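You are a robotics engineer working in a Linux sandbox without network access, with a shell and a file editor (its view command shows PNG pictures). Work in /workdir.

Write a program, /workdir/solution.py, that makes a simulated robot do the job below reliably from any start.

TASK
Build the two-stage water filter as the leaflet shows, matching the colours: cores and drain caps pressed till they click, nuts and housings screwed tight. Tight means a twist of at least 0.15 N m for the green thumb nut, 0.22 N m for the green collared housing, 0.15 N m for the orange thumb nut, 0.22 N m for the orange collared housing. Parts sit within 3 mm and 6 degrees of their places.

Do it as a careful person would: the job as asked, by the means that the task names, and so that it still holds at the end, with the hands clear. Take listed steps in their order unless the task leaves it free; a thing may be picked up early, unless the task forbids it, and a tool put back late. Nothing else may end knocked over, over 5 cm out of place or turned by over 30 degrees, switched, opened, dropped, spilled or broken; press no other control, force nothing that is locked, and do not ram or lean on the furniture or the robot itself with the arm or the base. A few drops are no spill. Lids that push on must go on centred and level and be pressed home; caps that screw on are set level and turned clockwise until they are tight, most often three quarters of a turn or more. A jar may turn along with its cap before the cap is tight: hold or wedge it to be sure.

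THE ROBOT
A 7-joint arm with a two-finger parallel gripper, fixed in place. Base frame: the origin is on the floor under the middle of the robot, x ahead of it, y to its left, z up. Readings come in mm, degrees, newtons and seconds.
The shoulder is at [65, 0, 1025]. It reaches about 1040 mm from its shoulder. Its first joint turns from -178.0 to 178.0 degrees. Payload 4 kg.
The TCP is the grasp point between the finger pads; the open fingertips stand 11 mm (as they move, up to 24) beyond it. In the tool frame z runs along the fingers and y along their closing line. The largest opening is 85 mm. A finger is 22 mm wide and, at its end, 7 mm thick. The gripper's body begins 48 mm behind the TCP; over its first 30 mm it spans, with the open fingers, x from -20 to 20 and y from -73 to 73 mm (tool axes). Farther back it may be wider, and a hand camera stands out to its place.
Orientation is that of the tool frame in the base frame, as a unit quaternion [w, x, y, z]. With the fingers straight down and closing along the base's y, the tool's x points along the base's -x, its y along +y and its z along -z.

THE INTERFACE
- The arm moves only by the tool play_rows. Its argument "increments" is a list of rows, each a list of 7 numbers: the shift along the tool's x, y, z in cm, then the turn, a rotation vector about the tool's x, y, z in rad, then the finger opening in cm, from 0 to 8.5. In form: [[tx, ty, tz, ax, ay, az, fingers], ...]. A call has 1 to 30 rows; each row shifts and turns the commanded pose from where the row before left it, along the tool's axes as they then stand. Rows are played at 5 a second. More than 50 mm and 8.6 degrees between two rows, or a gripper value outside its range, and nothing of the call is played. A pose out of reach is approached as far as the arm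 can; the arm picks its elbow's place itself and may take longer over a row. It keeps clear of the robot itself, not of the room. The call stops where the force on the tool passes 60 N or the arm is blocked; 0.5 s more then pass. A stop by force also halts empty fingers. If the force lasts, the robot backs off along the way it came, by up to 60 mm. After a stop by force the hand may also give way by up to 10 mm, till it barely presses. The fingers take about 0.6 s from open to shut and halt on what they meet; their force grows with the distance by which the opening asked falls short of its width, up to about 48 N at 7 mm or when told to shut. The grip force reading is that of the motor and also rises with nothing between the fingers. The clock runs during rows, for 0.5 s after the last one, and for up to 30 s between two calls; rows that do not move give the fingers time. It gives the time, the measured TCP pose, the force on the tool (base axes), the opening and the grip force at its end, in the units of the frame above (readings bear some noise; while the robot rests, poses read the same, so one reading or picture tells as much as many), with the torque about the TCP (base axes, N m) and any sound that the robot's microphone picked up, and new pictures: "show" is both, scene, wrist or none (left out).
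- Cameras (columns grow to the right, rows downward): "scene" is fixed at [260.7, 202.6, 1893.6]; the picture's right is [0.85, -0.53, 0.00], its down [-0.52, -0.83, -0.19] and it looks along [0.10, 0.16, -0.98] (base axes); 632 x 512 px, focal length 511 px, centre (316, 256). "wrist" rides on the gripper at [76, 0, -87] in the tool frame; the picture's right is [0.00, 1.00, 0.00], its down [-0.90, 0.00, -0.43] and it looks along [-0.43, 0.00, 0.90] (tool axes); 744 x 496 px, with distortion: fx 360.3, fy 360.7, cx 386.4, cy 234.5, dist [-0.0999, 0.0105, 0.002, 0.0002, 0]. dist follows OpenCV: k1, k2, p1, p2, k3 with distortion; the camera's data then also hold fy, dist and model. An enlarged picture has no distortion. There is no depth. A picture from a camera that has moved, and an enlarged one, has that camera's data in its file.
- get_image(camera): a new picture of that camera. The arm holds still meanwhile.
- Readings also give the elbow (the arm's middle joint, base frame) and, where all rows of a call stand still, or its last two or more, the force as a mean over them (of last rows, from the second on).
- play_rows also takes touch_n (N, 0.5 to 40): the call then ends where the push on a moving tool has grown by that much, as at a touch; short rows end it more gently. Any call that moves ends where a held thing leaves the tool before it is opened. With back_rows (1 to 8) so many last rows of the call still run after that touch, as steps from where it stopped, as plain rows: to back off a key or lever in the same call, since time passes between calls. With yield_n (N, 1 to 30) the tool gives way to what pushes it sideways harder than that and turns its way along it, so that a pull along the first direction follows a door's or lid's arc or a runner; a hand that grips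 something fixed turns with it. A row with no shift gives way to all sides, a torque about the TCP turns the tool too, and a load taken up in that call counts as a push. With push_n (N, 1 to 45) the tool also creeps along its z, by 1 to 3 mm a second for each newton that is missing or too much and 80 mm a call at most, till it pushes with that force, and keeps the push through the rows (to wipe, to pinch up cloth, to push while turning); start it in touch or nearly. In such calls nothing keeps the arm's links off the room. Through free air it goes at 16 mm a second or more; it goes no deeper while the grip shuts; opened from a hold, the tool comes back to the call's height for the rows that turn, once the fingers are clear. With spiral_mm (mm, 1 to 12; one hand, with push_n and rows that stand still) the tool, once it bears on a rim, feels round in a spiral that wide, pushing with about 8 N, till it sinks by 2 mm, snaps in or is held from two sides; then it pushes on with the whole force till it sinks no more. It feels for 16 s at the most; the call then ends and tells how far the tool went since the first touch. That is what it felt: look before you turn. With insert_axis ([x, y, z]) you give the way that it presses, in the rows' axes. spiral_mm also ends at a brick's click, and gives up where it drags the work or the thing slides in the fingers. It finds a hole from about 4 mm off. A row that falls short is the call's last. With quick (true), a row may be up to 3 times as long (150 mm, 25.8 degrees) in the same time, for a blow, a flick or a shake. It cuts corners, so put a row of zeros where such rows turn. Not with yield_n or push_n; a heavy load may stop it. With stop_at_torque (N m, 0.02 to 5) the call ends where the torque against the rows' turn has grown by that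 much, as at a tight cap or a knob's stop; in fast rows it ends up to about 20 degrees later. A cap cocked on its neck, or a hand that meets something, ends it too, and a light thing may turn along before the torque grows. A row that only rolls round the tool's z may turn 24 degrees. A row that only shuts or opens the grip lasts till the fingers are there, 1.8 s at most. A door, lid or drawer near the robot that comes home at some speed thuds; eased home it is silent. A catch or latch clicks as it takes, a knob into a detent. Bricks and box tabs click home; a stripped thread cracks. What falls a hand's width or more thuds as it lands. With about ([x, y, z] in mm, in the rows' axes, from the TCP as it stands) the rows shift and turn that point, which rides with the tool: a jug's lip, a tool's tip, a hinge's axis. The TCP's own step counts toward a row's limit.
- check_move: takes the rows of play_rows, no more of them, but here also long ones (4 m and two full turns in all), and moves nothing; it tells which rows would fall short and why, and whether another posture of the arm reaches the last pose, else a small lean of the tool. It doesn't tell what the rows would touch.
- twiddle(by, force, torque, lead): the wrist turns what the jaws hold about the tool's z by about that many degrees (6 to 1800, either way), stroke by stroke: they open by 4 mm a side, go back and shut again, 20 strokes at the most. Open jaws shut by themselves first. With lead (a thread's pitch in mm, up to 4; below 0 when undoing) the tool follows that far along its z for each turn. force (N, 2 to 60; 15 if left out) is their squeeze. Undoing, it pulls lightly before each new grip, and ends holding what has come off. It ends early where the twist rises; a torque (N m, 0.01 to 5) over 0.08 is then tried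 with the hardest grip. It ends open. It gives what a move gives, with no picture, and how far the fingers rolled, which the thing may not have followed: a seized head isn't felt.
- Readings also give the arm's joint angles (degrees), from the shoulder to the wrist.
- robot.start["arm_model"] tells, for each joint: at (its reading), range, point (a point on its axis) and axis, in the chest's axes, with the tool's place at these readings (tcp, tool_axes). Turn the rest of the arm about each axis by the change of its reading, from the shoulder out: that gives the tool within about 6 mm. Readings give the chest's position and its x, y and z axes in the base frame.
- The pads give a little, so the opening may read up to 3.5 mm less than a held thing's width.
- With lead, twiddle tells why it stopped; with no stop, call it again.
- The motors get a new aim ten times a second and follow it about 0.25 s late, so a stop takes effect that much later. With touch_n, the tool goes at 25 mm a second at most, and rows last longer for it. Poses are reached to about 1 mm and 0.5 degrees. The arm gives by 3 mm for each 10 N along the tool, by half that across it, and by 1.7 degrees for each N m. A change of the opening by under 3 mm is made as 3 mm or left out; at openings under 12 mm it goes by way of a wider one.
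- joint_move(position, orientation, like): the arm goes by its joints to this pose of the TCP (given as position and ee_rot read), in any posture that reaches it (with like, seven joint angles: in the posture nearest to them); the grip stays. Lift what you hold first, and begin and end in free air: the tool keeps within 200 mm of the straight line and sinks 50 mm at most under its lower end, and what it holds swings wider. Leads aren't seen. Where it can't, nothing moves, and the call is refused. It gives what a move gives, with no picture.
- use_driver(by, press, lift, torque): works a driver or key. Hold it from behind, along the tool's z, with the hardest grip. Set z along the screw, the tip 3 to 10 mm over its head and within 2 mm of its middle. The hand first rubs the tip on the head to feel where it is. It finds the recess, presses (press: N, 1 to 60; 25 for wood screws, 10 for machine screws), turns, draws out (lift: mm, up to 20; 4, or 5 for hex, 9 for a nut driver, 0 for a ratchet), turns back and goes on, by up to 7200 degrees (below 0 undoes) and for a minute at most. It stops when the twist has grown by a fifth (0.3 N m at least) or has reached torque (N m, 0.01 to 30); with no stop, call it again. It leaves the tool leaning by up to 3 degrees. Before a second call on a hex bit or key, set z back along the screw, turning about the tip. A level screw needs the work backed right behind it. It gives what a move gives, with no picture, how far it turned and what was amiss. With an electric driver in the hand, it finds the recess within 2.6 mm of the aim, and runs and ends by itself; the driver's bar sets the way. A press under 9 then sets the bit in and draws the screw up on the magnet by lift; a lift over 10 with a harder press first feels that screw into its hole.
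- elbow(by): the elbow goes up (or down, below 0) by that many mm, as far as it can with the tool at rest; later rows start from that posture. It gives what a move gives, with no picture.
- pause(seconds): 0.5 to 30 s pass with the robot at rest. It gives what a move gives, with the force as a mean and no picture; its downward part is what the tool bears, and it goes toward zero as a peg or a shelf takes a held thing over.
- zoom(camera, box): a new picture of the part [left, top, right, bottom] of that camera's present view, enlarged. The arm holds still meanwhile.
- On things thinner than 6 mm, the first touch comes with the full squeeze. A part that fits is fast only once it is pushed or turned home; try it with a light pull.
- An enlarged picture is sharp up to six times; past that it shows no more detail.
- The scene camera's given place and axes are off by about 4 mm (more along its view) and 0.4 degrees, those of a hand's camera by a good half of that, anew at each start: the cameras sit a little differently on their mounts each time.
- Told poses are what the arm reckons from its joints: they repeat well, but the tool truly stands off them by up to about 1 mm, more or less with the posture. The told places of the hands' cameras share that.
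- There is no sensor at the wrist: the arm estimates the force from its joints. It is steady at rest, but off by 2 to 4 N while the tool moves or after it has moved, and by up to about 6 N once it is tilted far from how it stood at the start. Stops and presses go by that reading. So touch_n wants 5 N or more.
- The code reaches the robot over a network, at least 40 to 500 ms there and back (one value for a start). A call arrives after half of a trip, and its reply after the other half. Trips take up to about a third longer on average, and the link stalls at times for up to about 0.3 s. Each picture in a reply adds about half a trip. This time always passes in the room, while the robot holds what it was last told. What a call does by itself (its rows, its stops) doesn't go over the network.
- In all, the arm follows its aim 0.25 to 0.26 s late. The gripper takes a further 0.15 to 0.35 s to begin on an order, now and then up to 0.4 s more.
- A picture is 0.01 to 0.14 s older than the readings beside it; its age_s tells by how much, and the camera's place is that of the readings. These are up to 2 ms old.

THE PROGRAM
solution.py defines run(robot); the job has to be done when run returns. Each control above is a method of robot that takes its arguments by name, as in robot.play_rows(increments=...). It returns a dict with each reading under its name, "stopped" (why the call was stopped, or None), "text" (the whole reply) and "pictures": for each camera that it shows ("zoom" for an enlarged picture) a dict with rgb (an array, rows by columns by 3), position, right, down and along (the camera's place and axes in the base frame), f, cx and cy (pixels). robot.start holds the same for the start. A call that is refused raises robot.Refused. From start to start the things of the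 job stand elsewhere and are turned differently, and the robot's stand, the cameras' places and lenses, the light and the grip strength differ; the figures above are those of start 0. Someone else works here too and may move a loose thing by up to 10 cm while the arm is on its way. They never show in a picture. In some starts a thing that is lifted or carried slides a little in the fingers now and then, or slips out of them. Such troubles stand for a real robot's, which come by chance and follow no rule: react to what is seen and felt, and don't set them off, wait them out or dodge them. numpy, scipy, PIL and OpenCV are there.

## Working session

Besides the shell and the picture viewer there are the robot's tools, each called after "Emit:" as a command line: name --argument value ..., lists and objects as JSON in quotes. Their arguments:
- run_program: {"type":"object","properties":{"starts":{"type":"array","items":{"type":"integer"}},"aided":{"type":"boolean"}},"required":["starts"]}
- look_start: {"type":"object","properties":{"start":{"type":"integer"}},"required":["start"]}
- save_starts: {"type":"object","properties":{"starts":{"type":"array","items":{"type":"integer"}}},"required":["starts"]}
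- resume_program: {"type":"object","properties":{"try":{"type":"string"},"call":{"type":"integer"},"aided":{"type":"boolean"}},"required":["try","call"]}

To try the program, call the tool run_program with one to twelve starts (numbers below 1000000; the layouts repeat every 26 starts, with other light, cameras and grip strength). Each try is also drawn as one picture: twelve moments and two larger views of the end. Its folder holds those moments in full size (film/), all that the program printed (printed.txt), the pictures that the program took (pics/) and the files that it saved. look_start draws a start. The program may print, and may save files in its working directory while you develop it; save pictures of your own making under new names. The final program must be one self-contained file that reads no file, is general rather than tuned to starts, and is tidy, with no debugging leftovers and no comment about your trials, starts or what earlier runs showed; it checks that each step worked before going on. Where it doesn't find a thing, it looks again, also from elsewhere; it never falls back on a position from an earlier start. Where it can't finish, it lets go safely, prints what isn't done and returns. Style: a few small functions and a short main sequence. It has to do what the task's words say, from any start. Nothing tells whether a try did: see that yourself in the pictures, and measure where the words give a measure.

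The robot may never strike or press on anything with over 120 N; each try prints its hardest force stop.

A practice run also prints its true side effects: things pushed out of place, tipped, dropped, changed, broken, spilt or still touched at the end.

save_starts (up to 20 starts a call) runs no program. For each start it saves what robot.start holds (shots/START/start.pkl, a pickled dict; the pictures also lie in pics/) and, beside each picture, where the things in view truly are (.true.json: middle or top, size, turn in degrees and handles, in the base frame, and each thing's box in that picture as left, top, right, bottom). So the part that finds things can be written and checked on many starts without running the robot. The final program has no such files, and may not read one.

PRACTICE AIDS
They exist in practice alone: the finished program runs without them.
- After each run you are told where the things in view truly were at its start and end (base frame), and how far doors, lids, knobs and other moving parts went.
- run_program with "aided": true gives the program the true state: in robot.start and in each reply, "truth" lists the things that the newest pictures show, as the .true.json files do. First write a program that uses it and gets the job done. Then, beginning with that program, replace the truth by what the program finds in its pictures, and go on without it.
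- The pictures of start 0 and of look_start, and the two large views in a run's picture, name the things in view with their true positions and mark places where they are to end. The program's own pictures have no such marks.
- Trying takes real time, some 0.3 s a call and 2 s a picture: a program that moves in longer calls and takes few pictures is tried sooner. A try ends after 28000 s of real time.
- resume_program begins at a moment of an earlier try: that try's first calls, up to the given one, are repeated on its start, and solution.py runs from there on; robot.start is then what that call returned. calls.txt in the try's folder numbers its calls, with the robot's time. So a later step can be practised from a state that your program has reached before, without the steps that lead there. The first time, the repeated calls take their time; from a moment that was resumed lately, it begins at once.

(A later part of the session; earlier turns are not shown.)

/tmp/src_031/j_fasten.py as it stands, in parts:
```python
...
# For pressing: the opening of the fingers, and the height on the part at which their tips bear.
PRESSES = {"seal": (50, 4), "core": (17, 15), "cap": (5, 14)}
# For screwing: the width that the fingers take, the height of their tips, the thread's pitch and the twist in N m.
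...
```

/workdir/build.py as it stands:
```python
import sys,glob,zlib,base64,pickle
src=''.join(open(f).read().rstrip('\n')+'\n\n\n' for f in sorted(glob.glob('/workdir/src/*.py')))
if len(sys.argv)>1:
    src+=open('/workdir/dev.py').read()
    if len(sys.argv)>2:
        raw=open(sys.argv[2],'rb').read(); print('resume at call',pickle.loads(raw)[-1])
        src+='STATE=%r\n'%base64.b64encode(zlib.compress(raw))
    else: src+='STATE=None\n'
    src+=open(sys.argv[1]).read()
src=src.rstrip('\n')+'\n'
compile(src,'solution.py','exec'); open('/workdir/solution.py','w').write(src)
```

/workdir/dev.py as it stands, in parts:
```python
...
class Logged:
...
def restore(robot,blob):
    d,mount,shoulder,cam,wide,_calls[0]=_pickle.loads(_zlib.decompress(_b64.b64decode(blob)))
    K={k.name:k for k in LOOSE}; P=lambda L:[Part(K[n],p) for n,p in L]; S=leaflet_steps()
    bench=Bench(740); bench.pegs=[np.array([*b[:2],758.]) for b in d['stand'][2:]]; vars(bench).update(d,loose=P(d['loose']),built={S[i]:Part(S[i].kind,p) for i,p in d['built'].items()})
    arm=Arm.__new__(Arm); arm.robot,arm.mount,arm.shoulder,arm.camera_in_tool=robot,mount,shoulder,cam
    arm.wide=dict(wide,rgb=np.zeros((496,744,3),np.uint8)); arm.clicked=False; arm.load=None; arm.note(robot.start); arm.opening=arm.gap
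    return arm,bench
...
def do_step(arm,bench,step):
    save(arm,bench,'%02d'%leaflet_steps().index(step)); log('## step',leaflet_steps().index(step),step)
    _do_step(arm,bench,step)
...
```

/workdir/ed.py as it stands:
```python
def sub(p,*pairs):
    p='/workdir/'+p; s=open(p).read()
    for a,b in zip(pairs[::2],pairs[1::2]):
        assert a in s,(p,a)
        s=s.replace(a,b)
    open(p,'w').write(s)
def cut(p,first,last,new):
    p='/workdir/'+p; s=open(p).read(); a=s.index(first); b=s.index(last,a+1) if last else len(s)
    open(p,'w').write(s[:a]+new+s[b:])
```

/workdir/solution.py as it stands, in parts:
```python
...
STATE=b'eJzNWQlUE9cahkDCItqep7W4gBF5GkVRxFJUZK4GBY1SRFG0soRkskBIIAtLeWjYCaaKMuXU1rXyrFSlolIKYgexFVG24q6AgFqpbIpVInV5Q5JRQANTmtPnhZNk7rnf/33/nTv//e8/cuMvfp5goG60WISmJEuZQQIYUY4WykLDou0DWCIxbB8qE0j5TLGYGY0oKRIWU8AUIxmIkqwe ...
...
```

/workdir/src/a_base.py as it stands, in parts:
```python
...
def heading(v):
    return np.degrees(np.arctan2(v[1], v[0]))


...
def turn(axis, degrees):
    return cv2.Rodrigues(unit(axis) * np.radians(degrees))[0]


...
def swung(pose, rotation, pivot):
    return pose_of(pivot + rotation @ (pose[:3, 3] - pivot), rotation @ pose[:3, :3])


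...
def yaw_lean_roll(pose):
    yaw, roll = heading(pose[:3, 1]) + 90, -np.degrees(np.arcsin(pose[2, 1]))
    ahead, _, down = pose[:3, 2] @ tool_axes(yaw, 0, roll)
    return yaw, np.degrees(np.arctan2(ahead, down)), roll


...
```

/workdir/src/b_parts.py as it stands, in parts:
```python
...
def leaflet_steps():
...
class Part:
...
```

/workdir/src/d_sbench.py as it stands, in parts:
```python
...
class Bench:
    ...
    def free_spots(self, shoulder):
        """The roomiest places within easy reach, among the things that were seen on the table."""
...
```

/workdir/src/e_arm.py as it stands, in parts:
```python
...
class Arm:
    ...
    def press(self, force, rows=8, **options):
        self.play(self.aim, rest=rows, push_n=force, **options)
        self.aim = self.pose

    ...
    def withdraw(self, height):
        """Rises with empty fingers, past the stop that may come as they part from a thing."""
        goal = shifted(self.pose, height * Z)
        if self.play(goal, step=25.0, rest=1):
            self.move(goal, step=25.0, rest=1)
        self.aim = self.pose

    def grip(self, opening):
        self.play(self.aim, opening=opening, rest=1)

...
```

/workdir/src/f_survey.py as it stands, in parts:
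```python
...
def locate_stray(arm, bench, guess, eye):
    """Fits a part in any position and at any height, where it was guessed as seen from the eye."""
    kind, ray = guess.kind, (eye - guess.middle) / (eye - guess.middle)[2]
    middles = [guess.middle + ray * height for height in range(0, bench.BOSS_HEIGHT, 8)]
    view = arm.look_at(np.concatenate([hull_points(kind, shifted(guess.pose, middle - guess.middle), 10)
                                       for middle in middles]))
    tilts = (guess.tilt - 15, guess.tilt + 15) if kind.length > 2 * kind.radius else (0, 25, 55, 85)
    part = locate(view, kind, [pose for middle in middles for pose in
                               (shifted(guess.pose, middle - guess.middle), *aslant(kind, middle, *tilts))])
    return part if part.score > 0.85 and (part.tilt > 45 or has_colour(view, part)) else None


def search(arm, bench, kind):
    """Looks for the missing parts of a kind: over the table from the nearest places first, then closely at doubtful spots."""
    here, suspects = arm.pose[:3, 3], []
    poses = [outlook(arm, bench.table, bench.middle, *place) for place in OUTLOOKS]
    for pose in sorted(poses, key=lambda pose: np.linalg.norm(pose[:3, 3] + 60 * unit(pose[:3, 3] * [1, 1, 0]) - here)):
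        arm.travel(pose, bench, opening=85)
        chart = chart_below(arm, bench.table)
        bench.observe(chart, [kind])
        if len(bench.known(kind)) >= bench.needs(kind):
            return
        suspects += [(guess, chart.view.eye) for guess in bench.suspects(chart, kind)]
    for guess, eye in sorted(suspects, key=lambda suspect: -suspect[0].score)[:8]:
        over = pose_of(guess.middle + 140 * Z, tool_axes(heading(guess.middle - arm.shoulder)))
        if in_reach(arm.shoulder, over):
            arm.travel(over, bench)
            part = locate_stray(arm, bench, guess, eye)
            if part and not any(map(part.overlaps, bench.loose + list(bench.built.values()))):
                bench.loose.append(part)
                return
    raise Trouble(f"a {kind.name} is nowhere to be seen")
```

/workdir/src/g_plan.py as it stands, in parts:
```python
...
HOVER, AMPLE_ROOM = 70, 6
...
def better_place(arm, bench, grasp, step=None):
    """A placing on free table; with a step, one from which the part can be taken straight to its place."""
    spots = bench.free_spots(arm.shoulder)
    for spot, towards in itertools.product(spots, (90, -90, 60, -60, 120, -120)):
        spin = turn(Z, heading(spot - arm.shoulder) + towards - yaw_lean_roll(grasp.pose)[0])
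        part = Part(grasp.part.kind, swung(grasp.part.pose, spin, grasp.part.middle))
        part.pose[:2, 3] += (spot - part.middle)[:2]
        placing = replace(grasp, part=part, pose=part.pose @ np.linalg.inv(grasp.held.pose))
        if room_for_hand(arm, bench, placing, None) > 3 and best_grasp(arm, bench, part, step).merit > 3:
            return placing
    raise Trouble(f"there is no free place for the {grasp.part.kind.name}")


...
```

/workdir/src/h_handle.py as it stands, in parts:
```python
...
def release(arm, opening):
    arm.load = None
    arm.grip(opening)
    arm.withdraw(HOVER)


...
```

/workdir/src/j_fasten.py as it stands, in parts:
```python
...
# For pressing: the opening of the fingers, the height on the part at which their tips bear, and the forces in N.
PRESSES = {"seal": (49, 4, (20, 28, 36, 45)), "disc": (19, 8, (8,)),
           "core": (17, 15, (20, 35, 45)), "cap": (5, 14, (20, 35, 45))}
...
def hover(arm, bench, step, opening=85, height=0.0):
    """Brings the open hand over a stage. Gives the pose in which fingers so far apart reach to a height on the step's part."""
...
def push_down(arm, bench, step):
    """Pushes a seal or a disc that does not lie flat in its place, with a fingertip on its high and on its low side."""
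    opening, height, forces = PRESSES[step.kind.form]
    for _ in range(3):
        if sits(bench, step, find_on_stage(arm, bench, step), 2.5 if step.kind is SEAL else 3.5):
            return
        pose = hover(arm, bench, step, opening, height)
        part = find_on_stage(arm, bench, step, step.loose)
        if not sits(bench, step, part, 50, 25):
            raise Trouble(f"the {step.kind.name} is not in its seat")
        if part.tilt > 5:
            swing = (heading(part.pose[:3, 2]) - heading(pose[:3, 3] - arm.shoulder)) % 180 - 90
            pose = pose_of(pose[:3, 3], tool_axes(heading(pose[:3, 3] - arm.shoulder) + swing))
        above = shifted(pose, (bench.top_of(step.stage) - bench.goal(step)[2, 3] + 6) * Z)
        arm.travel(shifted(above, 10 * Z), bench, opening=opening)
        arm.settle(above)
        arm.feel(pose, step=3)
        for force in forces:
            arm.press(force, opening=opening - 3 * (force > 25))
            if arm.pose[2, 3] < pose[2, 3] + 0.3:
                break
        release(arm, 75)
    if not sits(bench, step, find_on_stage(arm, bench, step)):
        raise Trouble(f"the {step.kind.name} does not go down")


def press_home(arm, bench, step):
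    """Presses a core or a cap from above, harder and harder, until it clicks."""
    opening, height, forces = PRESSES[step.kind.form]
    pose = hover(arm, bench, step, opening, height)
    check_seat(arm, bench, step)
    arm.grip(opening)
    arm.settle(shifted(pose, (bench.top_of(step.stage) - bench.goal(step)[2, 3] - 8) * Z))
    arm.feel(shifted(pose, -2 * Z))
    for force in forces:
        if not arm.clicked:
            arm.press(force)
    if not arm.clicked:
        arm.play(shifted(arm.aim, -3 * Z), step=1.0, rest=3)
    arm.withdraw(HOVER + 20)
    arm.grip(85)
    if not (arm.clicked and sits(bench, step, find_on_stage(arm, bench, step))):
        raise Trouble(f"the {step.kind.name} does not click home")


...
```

View /tmp/m.png

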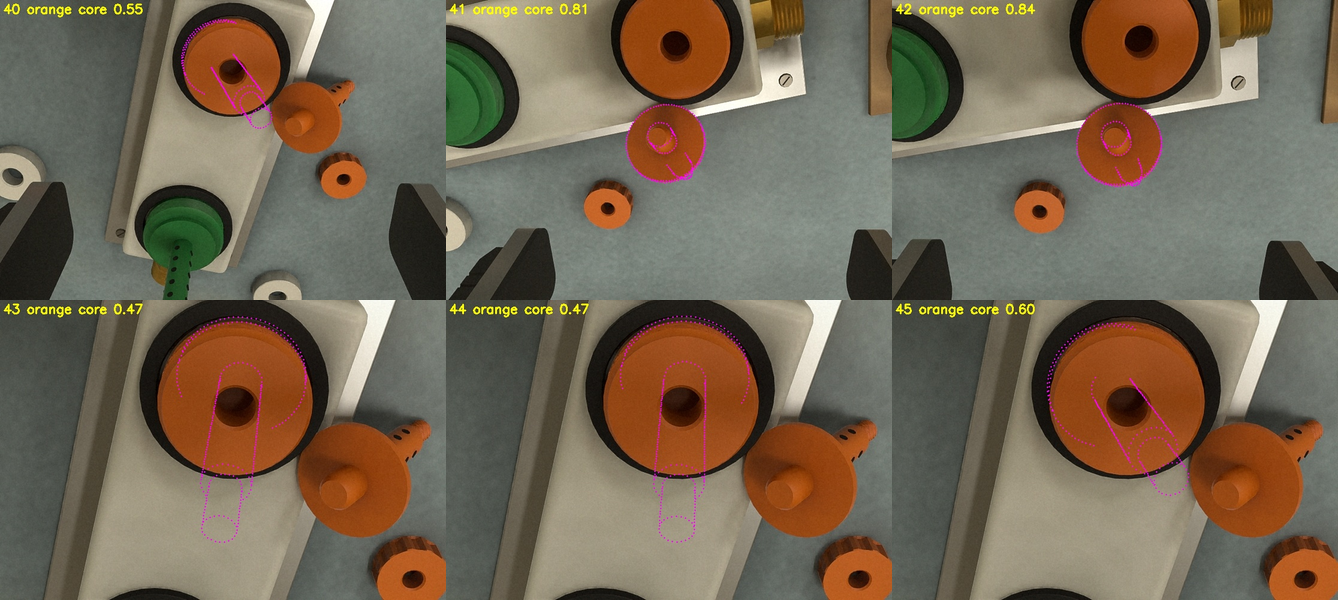

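```bash
cd /workdir; python3 - <<'E'
from ed import *
sub('src/j_fasten.py','"seal": (49,','"seal": (50,',
'arm.press(force, opening=opening - 3 * (force > 25))','arm.press(force, opening=opening - 3 if arm.gap > opening + 2 else None)',
'''    arm.withdraw(HOVER + 20)
    arm.grip(85)
''','''    release(arm, opening + 10)
    hover(arm, bench, step)
''')
sub('src/f_survey.py','part.score > 0.85 and','part.score > 0.8 and','f"a {kind.name} is nowhere','f"the missing {kind.name} is nowhere')
cut('src/g_plan.py','    spots = bench.free_spots','        placing = replace','''    kind, spots = grasp.part.kind, bench.free_spots(arm.shoulder)
    tilt, height = min(kind.rests, key=lambda rest: abs(rest[0] - grasp.part.tilt))
    righted = turn(np.cross(Z, grasp.part.pose[:3, 2]), tilt - grasp.part.tilt)
    for spot, towards in itertools.product(spots, (90, -90, 60, -60, 120, -120)):
        spin = turn(Z, heading(spot - arm.shoulder) + towards - yaw_lean_roll(grasp.pose)[0])
        part = Part(kind, swung(grasp.part.pose, spin @ righted, grasp.part.middle))
        part.pose[:3, 3] += [*(spot - part.middle)[:2], bench.table + height - part.pose[2, 3]]
''')
sub('src/g_plan.py','''no free place for the {grasp.part.kind.name}''','''no free place for the {kind.name}''')
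E
cat > exp.py <<'E'
def run(robot):
    robot=Logged(robot); arm,bench=restore(robot,STATE); step=leaflet_steps()[3]
    bench.loose=[p for p in bench.loose if p.kind is not step.kind]
    do_step(arm,bench,step); do_step(arm,bench,leaflet_steps()[4])
E
python3 build.py exp.py runs/034_start2/state_03.pkl; grep -n 'joint_move' runs/034_start2/calls.txt | head -3; sed -n '178,184p' runs/034_start2/calls.txt
```

```text
resume at call 136
2:2 9.1 s joint_move
181:181 358.7 s joint_move
222:222 498.3 s joint_move
178 354.0 s play_rows
179 355.5 s play_rows
180 356.9 s play_rows
181 358.7 s joint_move
182 362.2 s play_rows
183 362.3 s zoom
184 368.3 s play_rows
```

Emit:
resume_program --try "034_start2" --call 181

```text
start 2: the program ran to its end; ended at 527 s after 78 calls; force stops 0; side effects: none; picture: runs/035_start2/film.png
truly, at the start (base frame, mm): housing seal middle [589.0, 184.0, 760.0], turned -47.0 degrees; white felt pad middle [331.0, 375.0, 745.0], turned 19.0 degrees; black carbon disc middle [124.0, 575.0, 745.0], turned 8.0 degrees; white felt pad middle [514.0, 476.0, 745.0], turned 43.0 degrees; black carbon disc middle [245.0, 515.0, 745.0], turned -147.0 degrees; white felt pad middle [225.0, 594.0, 745.0], turned -173.0 degrees; housing seal middle [651.0, 116.0, 760.0], turned -47.0 degrees; yellow strainer disc middle [228.0, 421.0, 744.0], turned -138.0 degrees; blue softener ring middle [87.0, 638.0, 746.0], turned 106.0 degrees; blue softener ring middle [350.0, 554.0, 746.0], turned -21.0 degrees; blue softener ring middle [183.0, 494.0, 746.0], turned 144.0 degrees; yellow strainer disc middle [440.0, 541.0, 744.0], turned 4.0 degrees; green core tube middle [444.0, 181.0, 752.0], turned -129.0 degrees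; green thumb nut middle [544.0, 104.0, 745.0], turned -151.0 degrees; green collared housing middle [760.0, 253.0, 768.0], turned 29.0 degrees; red drain cap middle [671.0, 40.0, 747.0], turned -125.0 degrees
truly, at the end (base frame, mm): housing seal middle [447.0, 381.0, 786.0], turned -47.0 degrees; white felt pad middle [331.0, 375.0, 745.0], turned 19.0 degrees; black carbon disc middle [124.0, 575.0, 745.0], turned 8.0 degrees; white felt pad middle [448.0, 381.0, 805.0], turned 42.0 degrees; black carbon disc middle [245.0, 515.0, 745.0], turned -147.0 degrees; white felt pad middle [225.0, 594.0, 745.0], turned -173.0 degrees; housing seal middle [522.0, 306.0, 786.0], turned -50.0 degrees; yellow strainer disc middle [228.0, 421.0, 744.0], turned -138.0 degrees; blue softener ring middle [87.0, 638.0, 746.0], turned 106.0 degrees; blue softener ring middle [350.0, 554.0, 746.0], turned -21.0 degrees; blue softener ring middle [183.0, 494.0, 746.0], turned 144.0 degrees; yellow strainer disc middle [440.0, 541.0, 744.0], turned 4.0 degrees; green core tube middle [465.0, 430.0, 776.0], turned 77.0 degrees; green thumb nut middle [544.0, 104.0, 745.0], turned -151.0 degrees; green collared housing middle [760.0, 253.0, 768.0], turned 29.0 degrees; red drain cap middle [671.0, 40.0, 747.0], turned -125.0 degrees
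Trouble with the white disc of the green stage: the fingers missed the white disc.
```

```bash
cd /workdir; W=150 ./L 035 '## step 3' 'zzz' | grep -E "loc |stage|!|<|set_down|push_n" | head -40
```

```text
## step 3 the orange core of the orange stage
 < approach merit 1.2 ylr [21.5 0. -0. ] held [-37. 0. 9.2] cpu 6.6
 < take merit 1.2 ylr [21.7 0. -0. ] held [-36.4 0.2 9.2] cpu 0.0
 > set_down
 < approach merit 4.6 ylr [115.5 -36. -0. ] held [-35. 0. 33.5] cpu 2.2
 < take merit 4.6 ylr [115.3 -35.9 0.3] held [-35. 0.3 33.1] cpu 0.0
 < in_hand merit 4.6 ylr [100.2 67.1 0.6] held [-34.7 0.1 33.6] cpu 0.2
 loc 6 orange core [521.3 306.8 789.6] tilt 0.2 of 1 share 0.93
 loc 7 orange core [521.2 306.7 789.1] tilt 0.2 of 9 share 0.93
 loc 8 orange core [521.2 306.7 789.3] tilt 0.2 of 9 share 0.94
 stage [-0.4 0. 1.9] tilt 0.2 0.93
 173 p9 {'push_n': 20} t 441.6 [521.9, 306.5, 827.8] gap 17.2 1.4 
 174 p9 {'push_n': 35} t 444.1 [522.0, 306.4, 827.5] gap 18.0 3.4 
 175 p9 {'push_n': 45} t 446.5 [521.8, 306.6, 826.5] gap 15.9 9.4 snap
 loc 9 orange core [521.3 306.9 788.7] tilt 0.3 of 1 share 0.95
 loc 10 orange core [521.5 306.8 789.8] tilt 0.6 of 9 share 0.95
 loc 11 orange core [521.4 306.8 789.2] tilt 0.4 of 9 share 0.95
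 stage [-0.3 0.1 1. ] tilt 0.3 0.95
## step 4 the white disc of the green stage
 < approach merit 5.5 ylr [-30. -0. -0.] held [ 0. 0. 24.7] cpu 3.5
 ! take the fingers missed the white disc
 loc 13 white disc [447.7 384.6 803.5] tilt 11.4 of 1 share 0.51
 loc 14 white disc [450.2 385.7 811.9] tilt 13.5 of 9 share 0.65
 loc 15 white disc [453.1 388.8 818. ] tilt 2.2 of 9 share 0.82
 stage None
 < approach merit 6.0 ylr [40. 0. -0.] held [-0. 0. 24.6] cpu 11.3
 < take merit 6.0 ylr [40. -0. -0.1] held [ 0.4 0. 24.7] cpu 0.0
 < in_hand merit 6.0 ylr [40. -0. -0.1] held [ 0.6 -0.7 24.7] cpu 0.2
 loc 20 white disc [447.1 381.9 800.3] tilt 0.6 of 1 share 0.98
 loc 21 white disc [447.1 381.9 800.3] tilt 0.6 of 9 share 0.98
 loc 22 white disc [447.2 382. 800.2] tilt 0.5 of 9 share 0.98
 stage [ 0.4 0.4 -2.5] tilt 0.6 0.98
```

```bash
cd /workdir; echo "" > exp.py; python3 build.py exp.py
```

```text
(no output)
```

Emit:
run_program --starts '[2,7,9,26,27,29,30,31,32,34]'

```text
start 2: the program ran to its end; ended at 1781 s after 624 calls; force stops 0; side effects: none; picture: runs/036_start2/film.png
truly, at the start (base frame, mm): housing seal middle [589.0, 184.0, 760.0], turned -47.0 degrees; white felt pad middle [331.0, 375.0, 745.0], turned 19.0 degrees; black carbon disc middle [124.0, 575.0, 745.0], turned 8.0 degrees; white felt pad middle [514.0, 476.0, 745.0], turned 43.0 degrees; black carbon disc middle [245.0, 515.0, 745.0], turned -147.0 degrees; white felt pad middle [225.0, 594.0, 745.0], turned -173.0 degrees; housing seal middle [651.0, 116.0, 760.0], turned -47.0 degrees; yellow strainer disc middle [228.0, 421.0, 744.0], turned -138.0 degrees; blue softener ring middle [87.0, 638.0, 746.0], turned 106.0 degrees; blue softener ring middle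 [350.0, 554.0, 746.0], turned -21.0 degrees; blue softener ring middle [183.0, 494.0, 746.0], turned 144.0 degrees; yellow strainer disc middle [440.0, 541.0, 744.0], turned 4.0 degrees; green core tube middle [444.0, 181.0, 752.0], turned -129.0 degrees; green thumb nut middle [544.0, 104.0, 745.0], turned -151.0 degrees; green collared housing middle [760.0, 253.0, 768.0], turned 29.0 degrees; red drain cap middle [671.0, 40.0, 747.0], turned -125.0 degrees
truly, at the end (base frame, mm): housing seal middle [522.0, 306.0, 786.0], turned -50.0 degrees; white felt pad middle [446.0, 380.0, 828.0], turned 18.0 degrees; black carbon disc middle [448.0, 381.0, 838.0], turned 5.0 degrees; white felt pad middle [447.0, 381.0, 808.0], turned 42.0 degrees; black carbon disc middle [447.0, 380.0, 818.0], turned -141.0 degrees; white felt pad middle [447.0, 380.0, 848.0], turned 178.0 degrees; housing seal middle [447.0, 381.0, 786.0], turned -53.0 degrees; yellow strainer disc middle [522.0, 305.0, 849.0], turned -144.0 degrees; blue softener ring middle [522.0, 305.0, 839.0], turned 108.0 degrees; blue softener ring middle [522.0, 305.0, 817.0], turned -25.0 degrees; blue softener ring middle [523.0, 305.0, 828.0], turned 145.0 degrees; green core tube middle [447.0, 380.0, 827.0], turned -100.0 degrees; green thumb nut middle [447.0, 380.0, 858.0], turned 68.0 degrees; green collared housing middle [447.0, 380.0, 837.0], turned 151.0 degrees; red drain cap middle [447.0, 380.0, 884.0], turned -124.0 degrees; orange thumb nut middle [522.0, 305.0, 858.0], turned 2.0 degrees
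Trouble with the white disc of the green stage: the fingers missed the white disc.
The filter is built.

start 7: the program ran to its end; ended at 1663 s after 560 calls; force stops 0; side effects: none; picture: runs/036_start7/film.png
truly, at the start (base frame, mm): housing seal middle [471.0, 253.0, 760.0], turned -41.0 degrees; white felt pad middle [16.0, 734.0, 745.0], turned 47.0 degrees; black carbon disc middle [48.0, 613.0, 745.0], turned -4.0 degrees; white felt pad middle [119.0, 583.0, 745.0], turned -11.0 degrees; black carbon disc middle [204.0, 801.0, 745.0], turned -98.0 degrees; white felt pad middle [277.0, 509.0, 745.0], turned 101.0 degrees; housing seal middle [540.0, 193.0, 760.0], turned -41.0 degrees; yellow strainer disc middle [240.0, 587.0, 744.0], turned 147.0 degrees; blue softener ring middle [361.0, 235.0, 746.0], turned -117.0 degrees; blue softener ring middle [187.0, 336.0, 746.0], turned -120.0 degrees; blue softener ring middle [344.0, 742.0, 746.0], turned 5.0 degrees; yellow strainer disc middle [173.0, 646.0, 744.0], turned 159.0 degrees; green core tube middle [742.0, 252.0, 753.0], turned 42.0 degrees; green thumb nut middle [256.0, 295.0, 745.0], turned 179.0 degrees; green collared housing middle [638.0, 141.0, 768.0], turned 141.0 degrees; red drain cap middle [151.0, 524.0, 747.0], turned -15.0 degrees
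truly, at the end (base frame, mm): housing seal middle [341.0, 416.0, 786.0], turned -43.0 degrees; white felt pad middle [341.0, 416.0, 848.0], turned 50.0 degrees; black carbon disc middle [341.0, 417.0, 818.0], turned -4.0 degrees; white felt pad middle [341.0, 416.0, 808.0], turned -11.0 degrees; black carbon disc middle [341.0, 416.0, 838.0], turned -97.0 degrees; white felt pad middle [341.0, 416.0, 828.0], turned 101.0 degrees; housing seal middle [416.0, 341.0, 786.0], turned -40.0 degrees; yellow strainer disc middle [416.0, 341.0, 849.0], turned 151.0 degrees; blue softener ring middle [415.0, 341.0, 828.0], turned -118.0 degrees; blue softener ring middle [415.0, 341.0, 817.0], turned -113.0 degrees; blue softener ring middle [416.0, 340.0, 839.0], turned 7.0 degrees; yellow strainer disc middle [415.0, 341.0, 807.0], turned 164.0 degrees; green core tube middle [341.0, 416.0, 827.0], turned 47.0 degrees; green thumb nut middle [341.0, 416.0, 858.0], turned 63.0 degrees; green collared housing middle [341.0, 416.0, 837.0], turned -16.0 degrees; red drain cap middle [341.0, 416.0, 884.0], turned -15.0 degrees
The filter is built.

start 9: the program ran to its end; ended at 1718 s after 593 calls; force stops 0; side effects: none; picture: runs/036_start9/film.png
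truly, at the start (base frame, mm): housing seal middle [511.0, 253.0, 760.0], turned -45.0 degrees; white felt pad middle [397.0, 568.0, 745.0], turned -70.0 degrees; black carbon disc middle [423.0, 737.0, 745.0], turned 28.0 degrees; white felt pad middle [487.0, 545.0, 745.0], turned 165.0 degrees; black carbon disc middle [161.0, 755.0, 745.0], turned -54.0 degrees; white felt pad middle [215.0, 424.0, 745.0], turned 61.0 degrees; housing seal middle [576.0, 188.0, 760.0], turned -45.0 degrees; yellow strainer disc middle [250.0, 478.0, 744.0], turned -139.0 degrees; blue softener ring middle [182.0, 548.0, 746.0], turned -154.0 degrees; blue softener ring middle [298.0, 353.0, 746.0], turned -144.0 degrees; blue softener ring middle [587.0, 425.0, 746.0], turned -135.0 degrees; yellow strainer disc middle [39.0, 682.0, 744.0], turned 162.0 degrees; green core tube middle [422.0, 183.0, 752.0], turned -41.0 degrees; green thumb nut middle [256.0, 720.0, 745.0], turned -21.0 degrees; green collared housing middle [672.0, 352.0, 768.0], turned -148.0 degrees; red drain cap middle [526.0, 151.0, 747.0], turned -37.0 degrees
truly, at the end (base frame, mm): housing seal middle [376.0, 452.0, 786.0], turned -43.0 degrees; white felt pad middle [376.0, 451.0, 828.0], turned -73.0 degrees; black carbon disc middle [376.0, 451.0, 838.0], turned 28.0 degrees; white felt pad middle [375.0, 451.0, 848.0], turned 164.0 degrees; black carbon disc middle [376.0, 452.0, 818.0], turned -53.0 degrees; white felt pad middle [376.0, 452.0, 808.0], turned 52.0 degrees; housing seal middle [452.0, 376.0, 786.0], turned -46.0 degrees; yellow strainer disc middle [451.0, 376.0, 849.0], turned -137.0 degrees; blue softener ring middle [451.0, 377.0, 817.0], turned -154.0 degrees; blue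 softener ring middle [451.0, 376.0, 839.0], turned -143.0 degrees; blue softener ring middle [452.0, 376.0, 828.0], turned -134.0 degrees; green core tube middle [376.0, 451.0, 827.0], turned -162.0 degrees; green thumb nut middle [376.0, 451.0, 858.0], turned -138.0 degrees; green collared housing middle [376.0, 451.0, 837.0], turned 131.0 degrees; red drain cap middle [451.0, 376.0, 884.0], turned -38.0 degrees; orange thumb nut middle [451.0, 376.0, 858.0], turned 39.0 degrees
The filter is built.

start 26: the program ran to its end; ended at 660 s after 396 calls; force stops 0; side effects: none; picture: runs/036_start26/film.png
truly, at the start (base frame, mm): housing seal middle [605.0, 243.0, 760.0], turned -39.0 degrees; white felt pad middle [243.0, 544.0, 745.0], turned 120.0 degrees; black carbon disc middle [223.0, 736.0, 745.0], turned -144.0 degrees; white felt pad middle [219.0, 644.0, 745.0], turned 17.0 degrees; black carbon disc middle [186.0, 502.0, 745.0], turned 137.0 degrees; white felt pad middle [255.0, 398.0, 745.0], turned -39.0 degrees; housing seal middle [677.0, 185.0, 760.0], turned -39.0 degrees; yellow strainer disc middle [70.0, 609.0, 744.0], turned -139.0 degrees; blue softener ring middle [88.0, 697.0, 746.0], turned 117.0 degrees; blue softener ring middle [319.0, 726.0, 746.0], turned -118.0 degrees; blue softener ring middle [390.0, 567.0, 746.0], turned -130.0 degrees; yellow strainer disc middle [427.0, 620.0, 744.0], turned -119.0 degrees; green core tube middle [338.0, 336.0, 752.0], turned 160.0 degrees; green thumb nut middle [471.0, 536.0, 745.0], turned -48.0 degrees; green collared housing middle [787.0, 122.0, 768.0], turned -3.0 degrees; red drain cap middle [768.0, 353.0, 747.0], turned -109.0 degrees
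truly, at the end (base frame, mm): housing seal middle [606.0, 240.0, 760.0], turned -45.0 degrees; white felt pad middle [243.0, 544.0, 745.0], turned 120.0 degrees; black carbon disc middle [223.0, 736.0, 745.0], turned -144.0 degrees; white felt pad middle [219.0, 644.0, 745.0], turned 17.0 degrees; black carbon disc middle [186.0, 502.0, 745.0], turned 137.0 degrees; white felt pad middle [255.0, 398.0, 745.0], turned -39.0 degrees; housing seal middle [448.0, 451.0, 794.0], turned -38.0 degrees; yellow strainer disc middle [70.0, 609.0, 744.0], turned -139.0 degrees; blue softener ring middle [88.0, 697.0, 746.0], turned 117.0 degrees; blue softener ring middle [319.0, 726.0, 746.0], turned -118.0 degrees; blue softener ring middle [390.0, 567.0, 746.0], turned -130.0 degrees; yellow strainer disc middle [427.0, 620.0, 744.0], turned -119.0 degrees; green core tube middle [338.0, 336.0, 752.0], turned 160.0 degrees; green thumb nut middle [471.0, 536.0, 745.0], turned -48.0 degrees; green collared housing middle [787.0, 122.0, 768.0], turned -3.0 degrees; red drain cap middle [768.0, 353.0, 747.0], turned -109.0 degrees
Trouble with the black seal of the green stage: the black seal does not go down.
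Trouble with the black seal of the green stage: the black seal does not go down.
Trouble with the black seal of the green stage: the black seal does not go down.
Trouble with the black seal of the green stage: the black seal does not go down.
Trouble with the black seal of the green stage: the black seal does not go down.
Trouble with the black seal of the green stage: the black seal does not go down.
Trouble with the black seal of the green stage: the black seal does not go down.
Trouble with the black seal of the green stage: the black seal does not go down.
Stopped: the black seal of the green stage could not be fitted. Not done: the black seal of the green stage, the black seal of the orange stage, the green core of the green stage, the orange core of the orange stage, the white disc of the green stage, the yellow disc of the orange stage, the black disc of the green stage, the blue disc of the orange stage, the white disc of the green stage, the blue disc of the orange stage, the black disc of the green stage, the blue disc of the orange stage, the white disc of the green stage, the yellow disc of the orange stage, the green nut of the green stage, the orange nut of the orange stage, the green housing of the green stage, the orange housing of the orange stage, the red cap of the green stage, the red cap of the orange stage.

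start 27: the program ran to its end; ended at 1683 s after 588 calls; force stops 0; side effects: none; picture: runs/036_start27/film.png
truly, at the start (base frame, mm): housing seal middle [557.0, 153.0, 760.0], turned -47.0 degrees; white felt pad middle [492.0, 379.0, 745.0], turned 146.0 degrees; black carbon disc middle [360.0, 511.0, 745.0], turned -56.0 degrees; white felt pad middle [337.0, 439.0, 745.0], turned -99.0 degrees; black carbon disc middle [282.0, 605.0, 745.0], turned 69.0 degrees; white felt pad middle [203.0, 535.0, 745.0], turned 177.0 degrees; housing seal middle [619.0, 85.0, 760.0], turned -47.0 degrees; yellow strainer disc middle [80.0, 581.0, 744.0], turned -27.0 degrees; blue softener ring middle [353.0, 164.0, 746.0], turned 92.0 degrees; blue softener ring middle [257.0, 472.0, 746.0], turned -128.0 degrees; blue softener ring middle [253.0, 366.0, 746.0], turned 3.0 degrees; yellow strainer disc middle [384.0, 245.0, 744.0], turned -1.0 degrees; green core tube middle [728.0, 227.0, 752.0], turned -44.0 degrees; green thumb nut middle [430.0, 457.0, 745.0], turned 0.0 degrees; green collared housing middle [465.0, 47.0, 768.0], turned -141.0 degrees; red drain cap middle [424.0, 186.0, 747.0], turned -37.0 degrees
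truly, at the end (base frame, mm): housing seal middle [412.0, 346.0, 786.0], turned -48.0 degrees; white felt pad middle [412.0, 345.0, 808.0], turned 146.0 degrees; black carbon disc middle [412.0, 345.0, 818.0], turned -57.0 degrees; white felt pad middle [412.0, 345.0, 828.0], turned -101.0 degrees; black carbon disc middle [411.0, 345.0, 838.0], turned 75.0 degrees; white felt pad middle [412.0, 345.0, 848.0], turned 177.0 degrees; housing seal middle [487.0, 271.0, 786.0], turned -50.0 degrees; yellow strainer disc middle [486.0, 270.0, 849.0], turned -32.0 degrees; blue softener ring middle [486.0, 269.0, 817.0], turned 91.0 degrees; blue softener ring middle [486.0, 270.0, 839.0], turned -128.0 degrees; blue softener ring middle [486.0, 269.0, 828.0], turned 2.0 degrees; yellow strainer disc middle [486.0, 270.0, 807.0], turned 5.0 degrees; green core tube middle [412.0, 345.0, 827.0], turned 176.0 degrees; green thumb nut middle [412.0, 345.0, 858.0], turned -85.0 degrees; green collared housing middle [412.0, 345.0, 837.0], turned 119.0 degrees; red drain cap middle [486.0, 270.0, 884.0], turned -37.0 degrees
Trouble with the orange housing of the orange stage: the arm stopped in row 9: the held thing left the tool; the commanded pose is now the measured one.
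Trouble with the orange housing of the orange stage: the orange housing is not in its seat.
The filter is built.

start 29: the program ran to its end; ended at 1696 s after 581 calls; force stops 0; side effects: none; picture: runs/036_start29/film.png
truly, at the start (base frame, mm): housing seal middle [607.0, 219.0, 760.0], turned -47.0 degrees; white felt pad middle [66.0, 631.0, 745.0], turned -82.0 degrees; black carbon disc middle [294.0, 443.0, 745.0], turned 108.0 degrees; white felt pad middle [239.0, 680.0, 745.0], turned 150.0 degrees; black carbon disc middle [127.0, 675.0, 745.0], turned 58.0 degrees; white felt pad middle [235.0, 355.0, 745.0], turned 109.0 degrees; housing seal middle [670.0, 152.0, 760.0], turned -47.0 degrees; yellow strainer disc middle [389.0, 561.0, 744.0], turned 29.0 degrees; blue softener ring middle [304.0, 525.0, 746.0], turned -109.0 degrees; blue softener ring middle [176.0, 531.0, 746.0], turned -33.0 degrees; blue softener ring middle [335.0, 708.0, 746.0], turned 127.0 degrees; yellow strainer disc middle [517.0, 498.0, 744.0], turned 13.0 degrees; green core tube middle [562.0, 457.0, 752.0], turned 95.0 degrees; green thumb nut middle [303.0, 370.0, 745.0], turned -134.0 degrees; green collared housing middle [544.0, 98.0, 768.0], turned -96.0 degrees; red drain cap middle [477.0, 201.0, 747.0], turned -144.0 degrees
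truly, at the end (base frame, mm): housing seal middle [412.0, 416.0, 786.0], turned -45.0 degrees; white felt pad middle [411.0, 416.0, 848.0], turned -77.0 degrees; black carbon disc middle [412.0, 416.0, 818.0], turned 110.0 degrees; white felt pad middle [412.0, 416.0, 828.0], turned 159.0 degrees; black carbon disc middle [412.0, 416.0, 838.0], turned 49.0 degrees; white felt pad middle [412.0, 416.0, 808.0], turned 110.0 degrees; housing seal middle [487.0, 341.0, 786.0], turned -52.0 degrees; yellow strainer disc middle [487.0, 340.0, 849.0], turned 29.0 degrees; blue softener ring middle [487.0, 341.0, 817.0], turned -110.0 degrees; blue softener ring middle [487.0, 341.0, 828.0], turned -32.0 degrees; blue softener ring middle [487.0, 340.0, 839.0], turned 128.0 degrees; green core tube middle [412.0, 416.0, 827.0], turned -96.0 degrees; green thumb nut middle [412.0, 416.0, 858.0], turned 139.0 degrees; green collared housing middle [412.0, 416.0, 837.0], turned 165.0 degrees; red drain cap middle [412.0, 416.0, 884.0], turned -145.0 degrees; orange thumb nut middle [486.0, 341.0, 858.0], turned 113.0 degrees
Trouble with the green housing of the green stage: the arm stopped in row 11: the held thing left the tool; the commanded pose is now the measured one.
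The filter is built.

start 30: the program ran to its end; ended at 1683 s after 573 calls; force stops 0; side effects: none; picture: runs/036_start30/film.png
truly, at the start (base frame, mm): housing seal middle [405.0, 245.0, 760.0], turned -54.0 degrees; white felt pad middle [138.0, 676.0, 745.0], turned 114.0 degrees; black carbon disc middle [244.0, 550.0, 745.0], turned 38.0 degrees; white felt pad middle [88.0, 403.0, 745.0], turned 75.0 degrees; black carbon disc middle [73.0, 735.0, 745.0], turned -174.0 degrees; white felt pad middle [-71.0, 640.0, 745.0], turned -62.0 degrees; housing seal middle [459.0, 170.0, 760.0], turned -54.0 degrees; yellow strainer disc middle [341.0, 573.0, 744.0], turned -154.0 degrees; blue softener ring middle [274.0, 282.0, 746.0], turned -153.0 degrees; blue softener ring middle [56.0, 650.0, 746.0], turned 79.0 degrees; blue softener ring middle [170.0, 608.0, 746.0], turned -49.0 degrees; yellow strainer disc middle [33.0, 528.0, 744.0], turned -10.0 degrees; green core tube middle [556.0, 97.0, 752.0], turned -87.0 degrees; green thumb nut middle [132.0, 449.0, 745.0], turned 142.0 degrees; green collared housing middle [646.0, 367.0, 768.0], turned 17.0 degrees; red drain cap middle [463.0, 499.0, 747.0], turned -55.0 degrees
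truly, at the end (base frame, mm): housing seal middle [305.0, 451.0, 786.0], turned -57.0 degrees; white felt pad middle [306.0, 451.0, 808.0], turned 114.0 degrees; black carbon disc middle [306.0, 451.0, 818.0], turned 42.0 degrees; white felt pad middle [306.0, 452.0, 828.0], turned 76.0 degrees; black carbon disc middle [305.0, 452.0, 838.0], turned -175.0 degrees; white felt pad middle [305.0, 452.0, 848.0], turned -58.0 degrees; housing seal middle [380.0, 376.0, 786.0], turned -57.0 degrees; blue softener ring middle [381.0, 376.0, 817.0], turned -153.0 degrees; blue softener ring middle [380.0, 376.0, 839.0], turned 79.0 degrees; blue softener ring middle [381.0, 375.0, 828.0], turned -49.0 degrees; yellow strainer disc middle [380.0, 375.0, 849.0], turned -11.0 degrees; green thumb nut middle [305.0, 451.0, 858.0], turned -24.0 degrees; green collared housing middle [305.0, 451.0, 837.0], turned 177.0 degrees; red drain cap middle [380.0, 376.0, 884.0], turned -53.0 degrees; orange thumb nut middle [380.0, 376.0, 858.0], turned 87.0 degrees; orange collared housing middle [380.0, 376.0, 837.0], turned -15.0 degrees
The filter is built.

start 31: the program ran to its end; ended at 1841 s after 643 calls; force stops 0; side effects: none; picture: runs/036_start31/film.png
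truly, at the start (base frame, mm): housing seal middle [457.0, 93.0, 760.0], turned -92.0 degrees; white felt pad middle [364.0, 484.0, 745.0], turned -54.0 degrees; black carbon disc middle [622.0, 635.0, 745.0], turned -25.0 degrees; white felt pad middle [599.0, 559.0, 745.0], turned -35.0 degrees; black carbon disc middle [425.0, 580.0, 745.0], turned -83.0 degrees; white felt pad middle [602.0, 251.0, 745.0], turned 176.0 degrees; housing seal middle [454.0, 1.0, 760.0], turned -92.0 degrees; yellow strainer disc middle [498.0, 595.0, 744.0], turned 88.0 degrees; blue softener ring middle [637.0, 370.0, 746.0], turned -172.0 degrees; blue softener ring middle [332.0, 377.0, 746.0], turned 5.0 degrees; blue softener ring middle [443.0, 503.0, 746.0], turned -87.0 degrees; yellow strainer disc middle [526.0, 446.0, 744.0], turned -7.0 degrees; green core tube middle [673.0, 17.0, 752.0], turned 93.0 degrees; green thumb nut middle [337.0, 85.0, 745.0], turned 163.0 degrees; green collared housing middle [390.0, -120.0, 768.0], turned -118.0 degrees; red drain cap middle [603.0, 470.0, 747.0], turned 78.0 degrees
truly, at the end (base frame, mm): housing seal middle [486.0, 198.0, 786.0], turned -97.0 degrees; white felt pad middle [485.0, 304.0, 808.0], turned -56.0 degrees; black carbon disc middle [485.0, 304.0, 838.0], turned -15.0 degrees; white felt pad middle [485.0, 304.0, 848.0], turned -33.0 degrees; black carbon disc middle [485.0, 303.0, 818.0], turned -85.0 degrees; white felt pad middle [485.0, 303.0, 828.0], turned 176.0 degrees; housing seal middle [485.0, 304.0, 786.0], turned -91.0 degrees; yellow strainer disc middle [485.0, 198.0, 849.0], turned 88.0 degrees; blue softener ring middle [485.0, 198.0, 839.0], turned -174.0 degrees; blue softener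 ring middle [484.0, 197.0, 817.0], turned 5.0 degrees; blue softener ring middle [484.0, 198.0, 828.0], turned -86.0 degrees; yellow strainer disc middle [484.0, 197.0, 807.0], turned -7.0 degrees; green core tube middle [485.0, 303.0, 827.0], turned -38.0 degrees; green thumb nut middle [485.0, 303.0, 858.0], turned 1.0 degrees; green collared housing middle [485.0, 303.0, 837.0], turned 108.0 degrees; red drain cap middle [485.0, 303.0, 884.0], turned 79.0 degrees
Trouble with the black seal of the green stage: the black seal does not go down.
Trouble with the black seal of the green stage: the fingers missed the seal's wall.
The filter is built.

start 32: the program ran to its end; ended at 1671 s after 558 calls; force stops 0; side effects: none; picture: runs/036_start32/film.png
truly, at the start (base frame, mm): housing seal middle [535.0, 228.0, 760.0], turned -46.0 degrees; white felt pad middle [374.0, 555.0, 745.0], turned -147.0 degrees; black carbon disc middle [85.0, 716.0, 745.0], turned -40.0 degrees; white felt pad middle [379.0, 281.0, 745.0], turned -114.0 degrees; black carbon disc middle [181.0, 776.0, 745.0], turned 179.0 degrees; white felt pad middle [348.0, 665.0, 745.0], turned 102.0 degrees; housing seal middle [599.0, 162.0, 760.0], turned -46.0 degrees; yellow strainer disc middle [96.0, 561.0, 744.0], turned -8.0 degrees; blue softener ring middle [449.0, 592.0, 746.0], turned -59.0 degrees; blue softener ring middle [305.0, 365.0, 746.0], turned -43.0 degrees; blue softener ring middle [289.0, 603.0, 746.0], turned -20.0 degrees; yellow strainer disc middle [218.0, 395.0, 744.0], turned -29.0 degrees; green core tube middle [507.0, 502.0, 752.0], turned -46.0 degrees; green thumb nut middle [569.0, 371.0, 745.0], turned -117.0 degrees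; green collared housing middle [747.0, 354.0, 768.0], turned 121.0 degrees; red drain cap middle [255.0, 347.0, 747.0], turned 161.0 degrees
truly, at the end (base frame, mm): housing seal middle [377.0, 451.0, 786.0], turned -44.0 degrees; white felt pad middle [376.0, 451.0, 808.0], turned -142.0 degrees; black carbon disc middle [376.0, 451.0, 818.0], turned -40.0 degrees; white felt pad middle [376.0, 451.0, 828.0], turned -112.0 degrees; black carbon disc middle [377.0, 451.0, 838.0], turned 179.0 degrees; white felt pad middle [376.0, 451.0, 848.0], turned 104.0 degrees; housing seal middle [452.0, 376.0, 786.0], turned -50.0 degrees; yellow strainer disc middle [451.0, 377.0, 807.0], turned -8.0 degrees; blue softener ring middle [452.0, 377.0, 828.0], turned -60.0 degrees; blue softener ring middle [451.0, 377.0, 839.0], turned -43.0 degrees; blue softener ring middle [451.0, 377.0, 817.0], turned -21.0 degrees; yellow strainer disc middle [451.0, 377.0, 849.0], turned -30.0 degrees; green core tube middle [376.0, 451.0, 827.0], turned -43.0 degrees; green thumb nut middle [376.0, 451.0, 858.0], turned 80.0 degrees; green collared housing middle [376.0, 451.0, 837.0], turned 149.0 degrees; red drain cap middle [451.0, 376.0, 884.0], turned 161.0 degrees
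The filter is built.

start 34: the program ran to its end; ended at 1627 s after 561 calls; force stops 0; side effects: none; picture: runs/036_start34/film.png
truly, at the start (base frame, mm): housing seal middle [506.0, 331.0, 760.0], turned -44.0 degrees; white felt pad middle [295.0, 769.0, 745.0], turned 134.0 degrees; black carbon disc middle [409.0, 351.0, 745.0], turned -178.0 degrees; white felt pad middle [126.0, 657.0, 745.0], turned 162.0 degrees; black carbon disc middle [208.0, 552.0, 745.0], turned 168.0 degrees; white felt pad middle [325.0, 657.0, 745.0], turned -30.0 degrees; housing seal middle [571.0, 266.0, 760.0], turned -44.0 degrees; yellow strainer disc middle [291.0, 585.0, 744.0], turned 96.0 degrees; blue softener ring middle [428.0, 616.0, 746.0], turned -78.0 degrees; blue softener ring middle [358.0, 709.0, 746.0], turned 37.0 degrees; blue softener ring middle [194.0, 719.0, 746.0], turned 1.0 degrees; yellow strainer disc middle [45.0, 629.0, 744.0], turned 97.0 degrees; green core tube middle [640.0, 453.0, 752.0], turned 108.0 degrees; green thumb nut middle [170.0, 596.0, 745.0], turned -50.0 degrees; green collared housing middle [607.0, 123.0, 768.0], turned 109.0 degrees; red drain cap middle [233.0, 497.0, 747.0], turned -109.0 degrees
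truly, at the end (base frame, mm): housing seal middle [377.0, 522.0, 786.0], turned -44.0 degrees; white felt pad middle [377.0, 521.0, 848.0], turned 133.0 degrees; black carbon disc middle [376.0, 523.0, 838.0], turned -178.0 degrees; white felt pad middle [377.0, 522.0, 808.0], turned 155.0 degrees; black carbon disc middle [376.0, 522.0, 818.0], turned 165.0 degrees; white felt pad middle [375.0, 522.0, 828.0], turned -45.0 degrees; housing seal middle [452.0, 447.0, 786.0], turned -42.0 degrees; yellow strainer disc middle [451.0, 447.0, 849.0], turned 98.0 degrees; blue softener ring middle [450.0, 447.0, 828.0], turned -78.0 degrees; blue softener ring middle [450.0, 447.0, 839.0], turned 43.0 degrees; blue softener ring middle [451.0, 446.0, 817.0], turned 2.0 degrees; green core tube middle [376.0, 522.0, 827.0], turned -101.0 degrees; green thumb nut middle [376.0, 522.0, 858.0], turned -150.0 degrees; green collared housing middle [376.0, 522.0, 837.0], turned -167.0 degrees; red drain cap middle [376.0, 522.0, 884.0], turned -109.0 degrees; orange thumb nut middle [451.0, 447.0, 858.0], turned -46.0 degrees
The filter is built.
```

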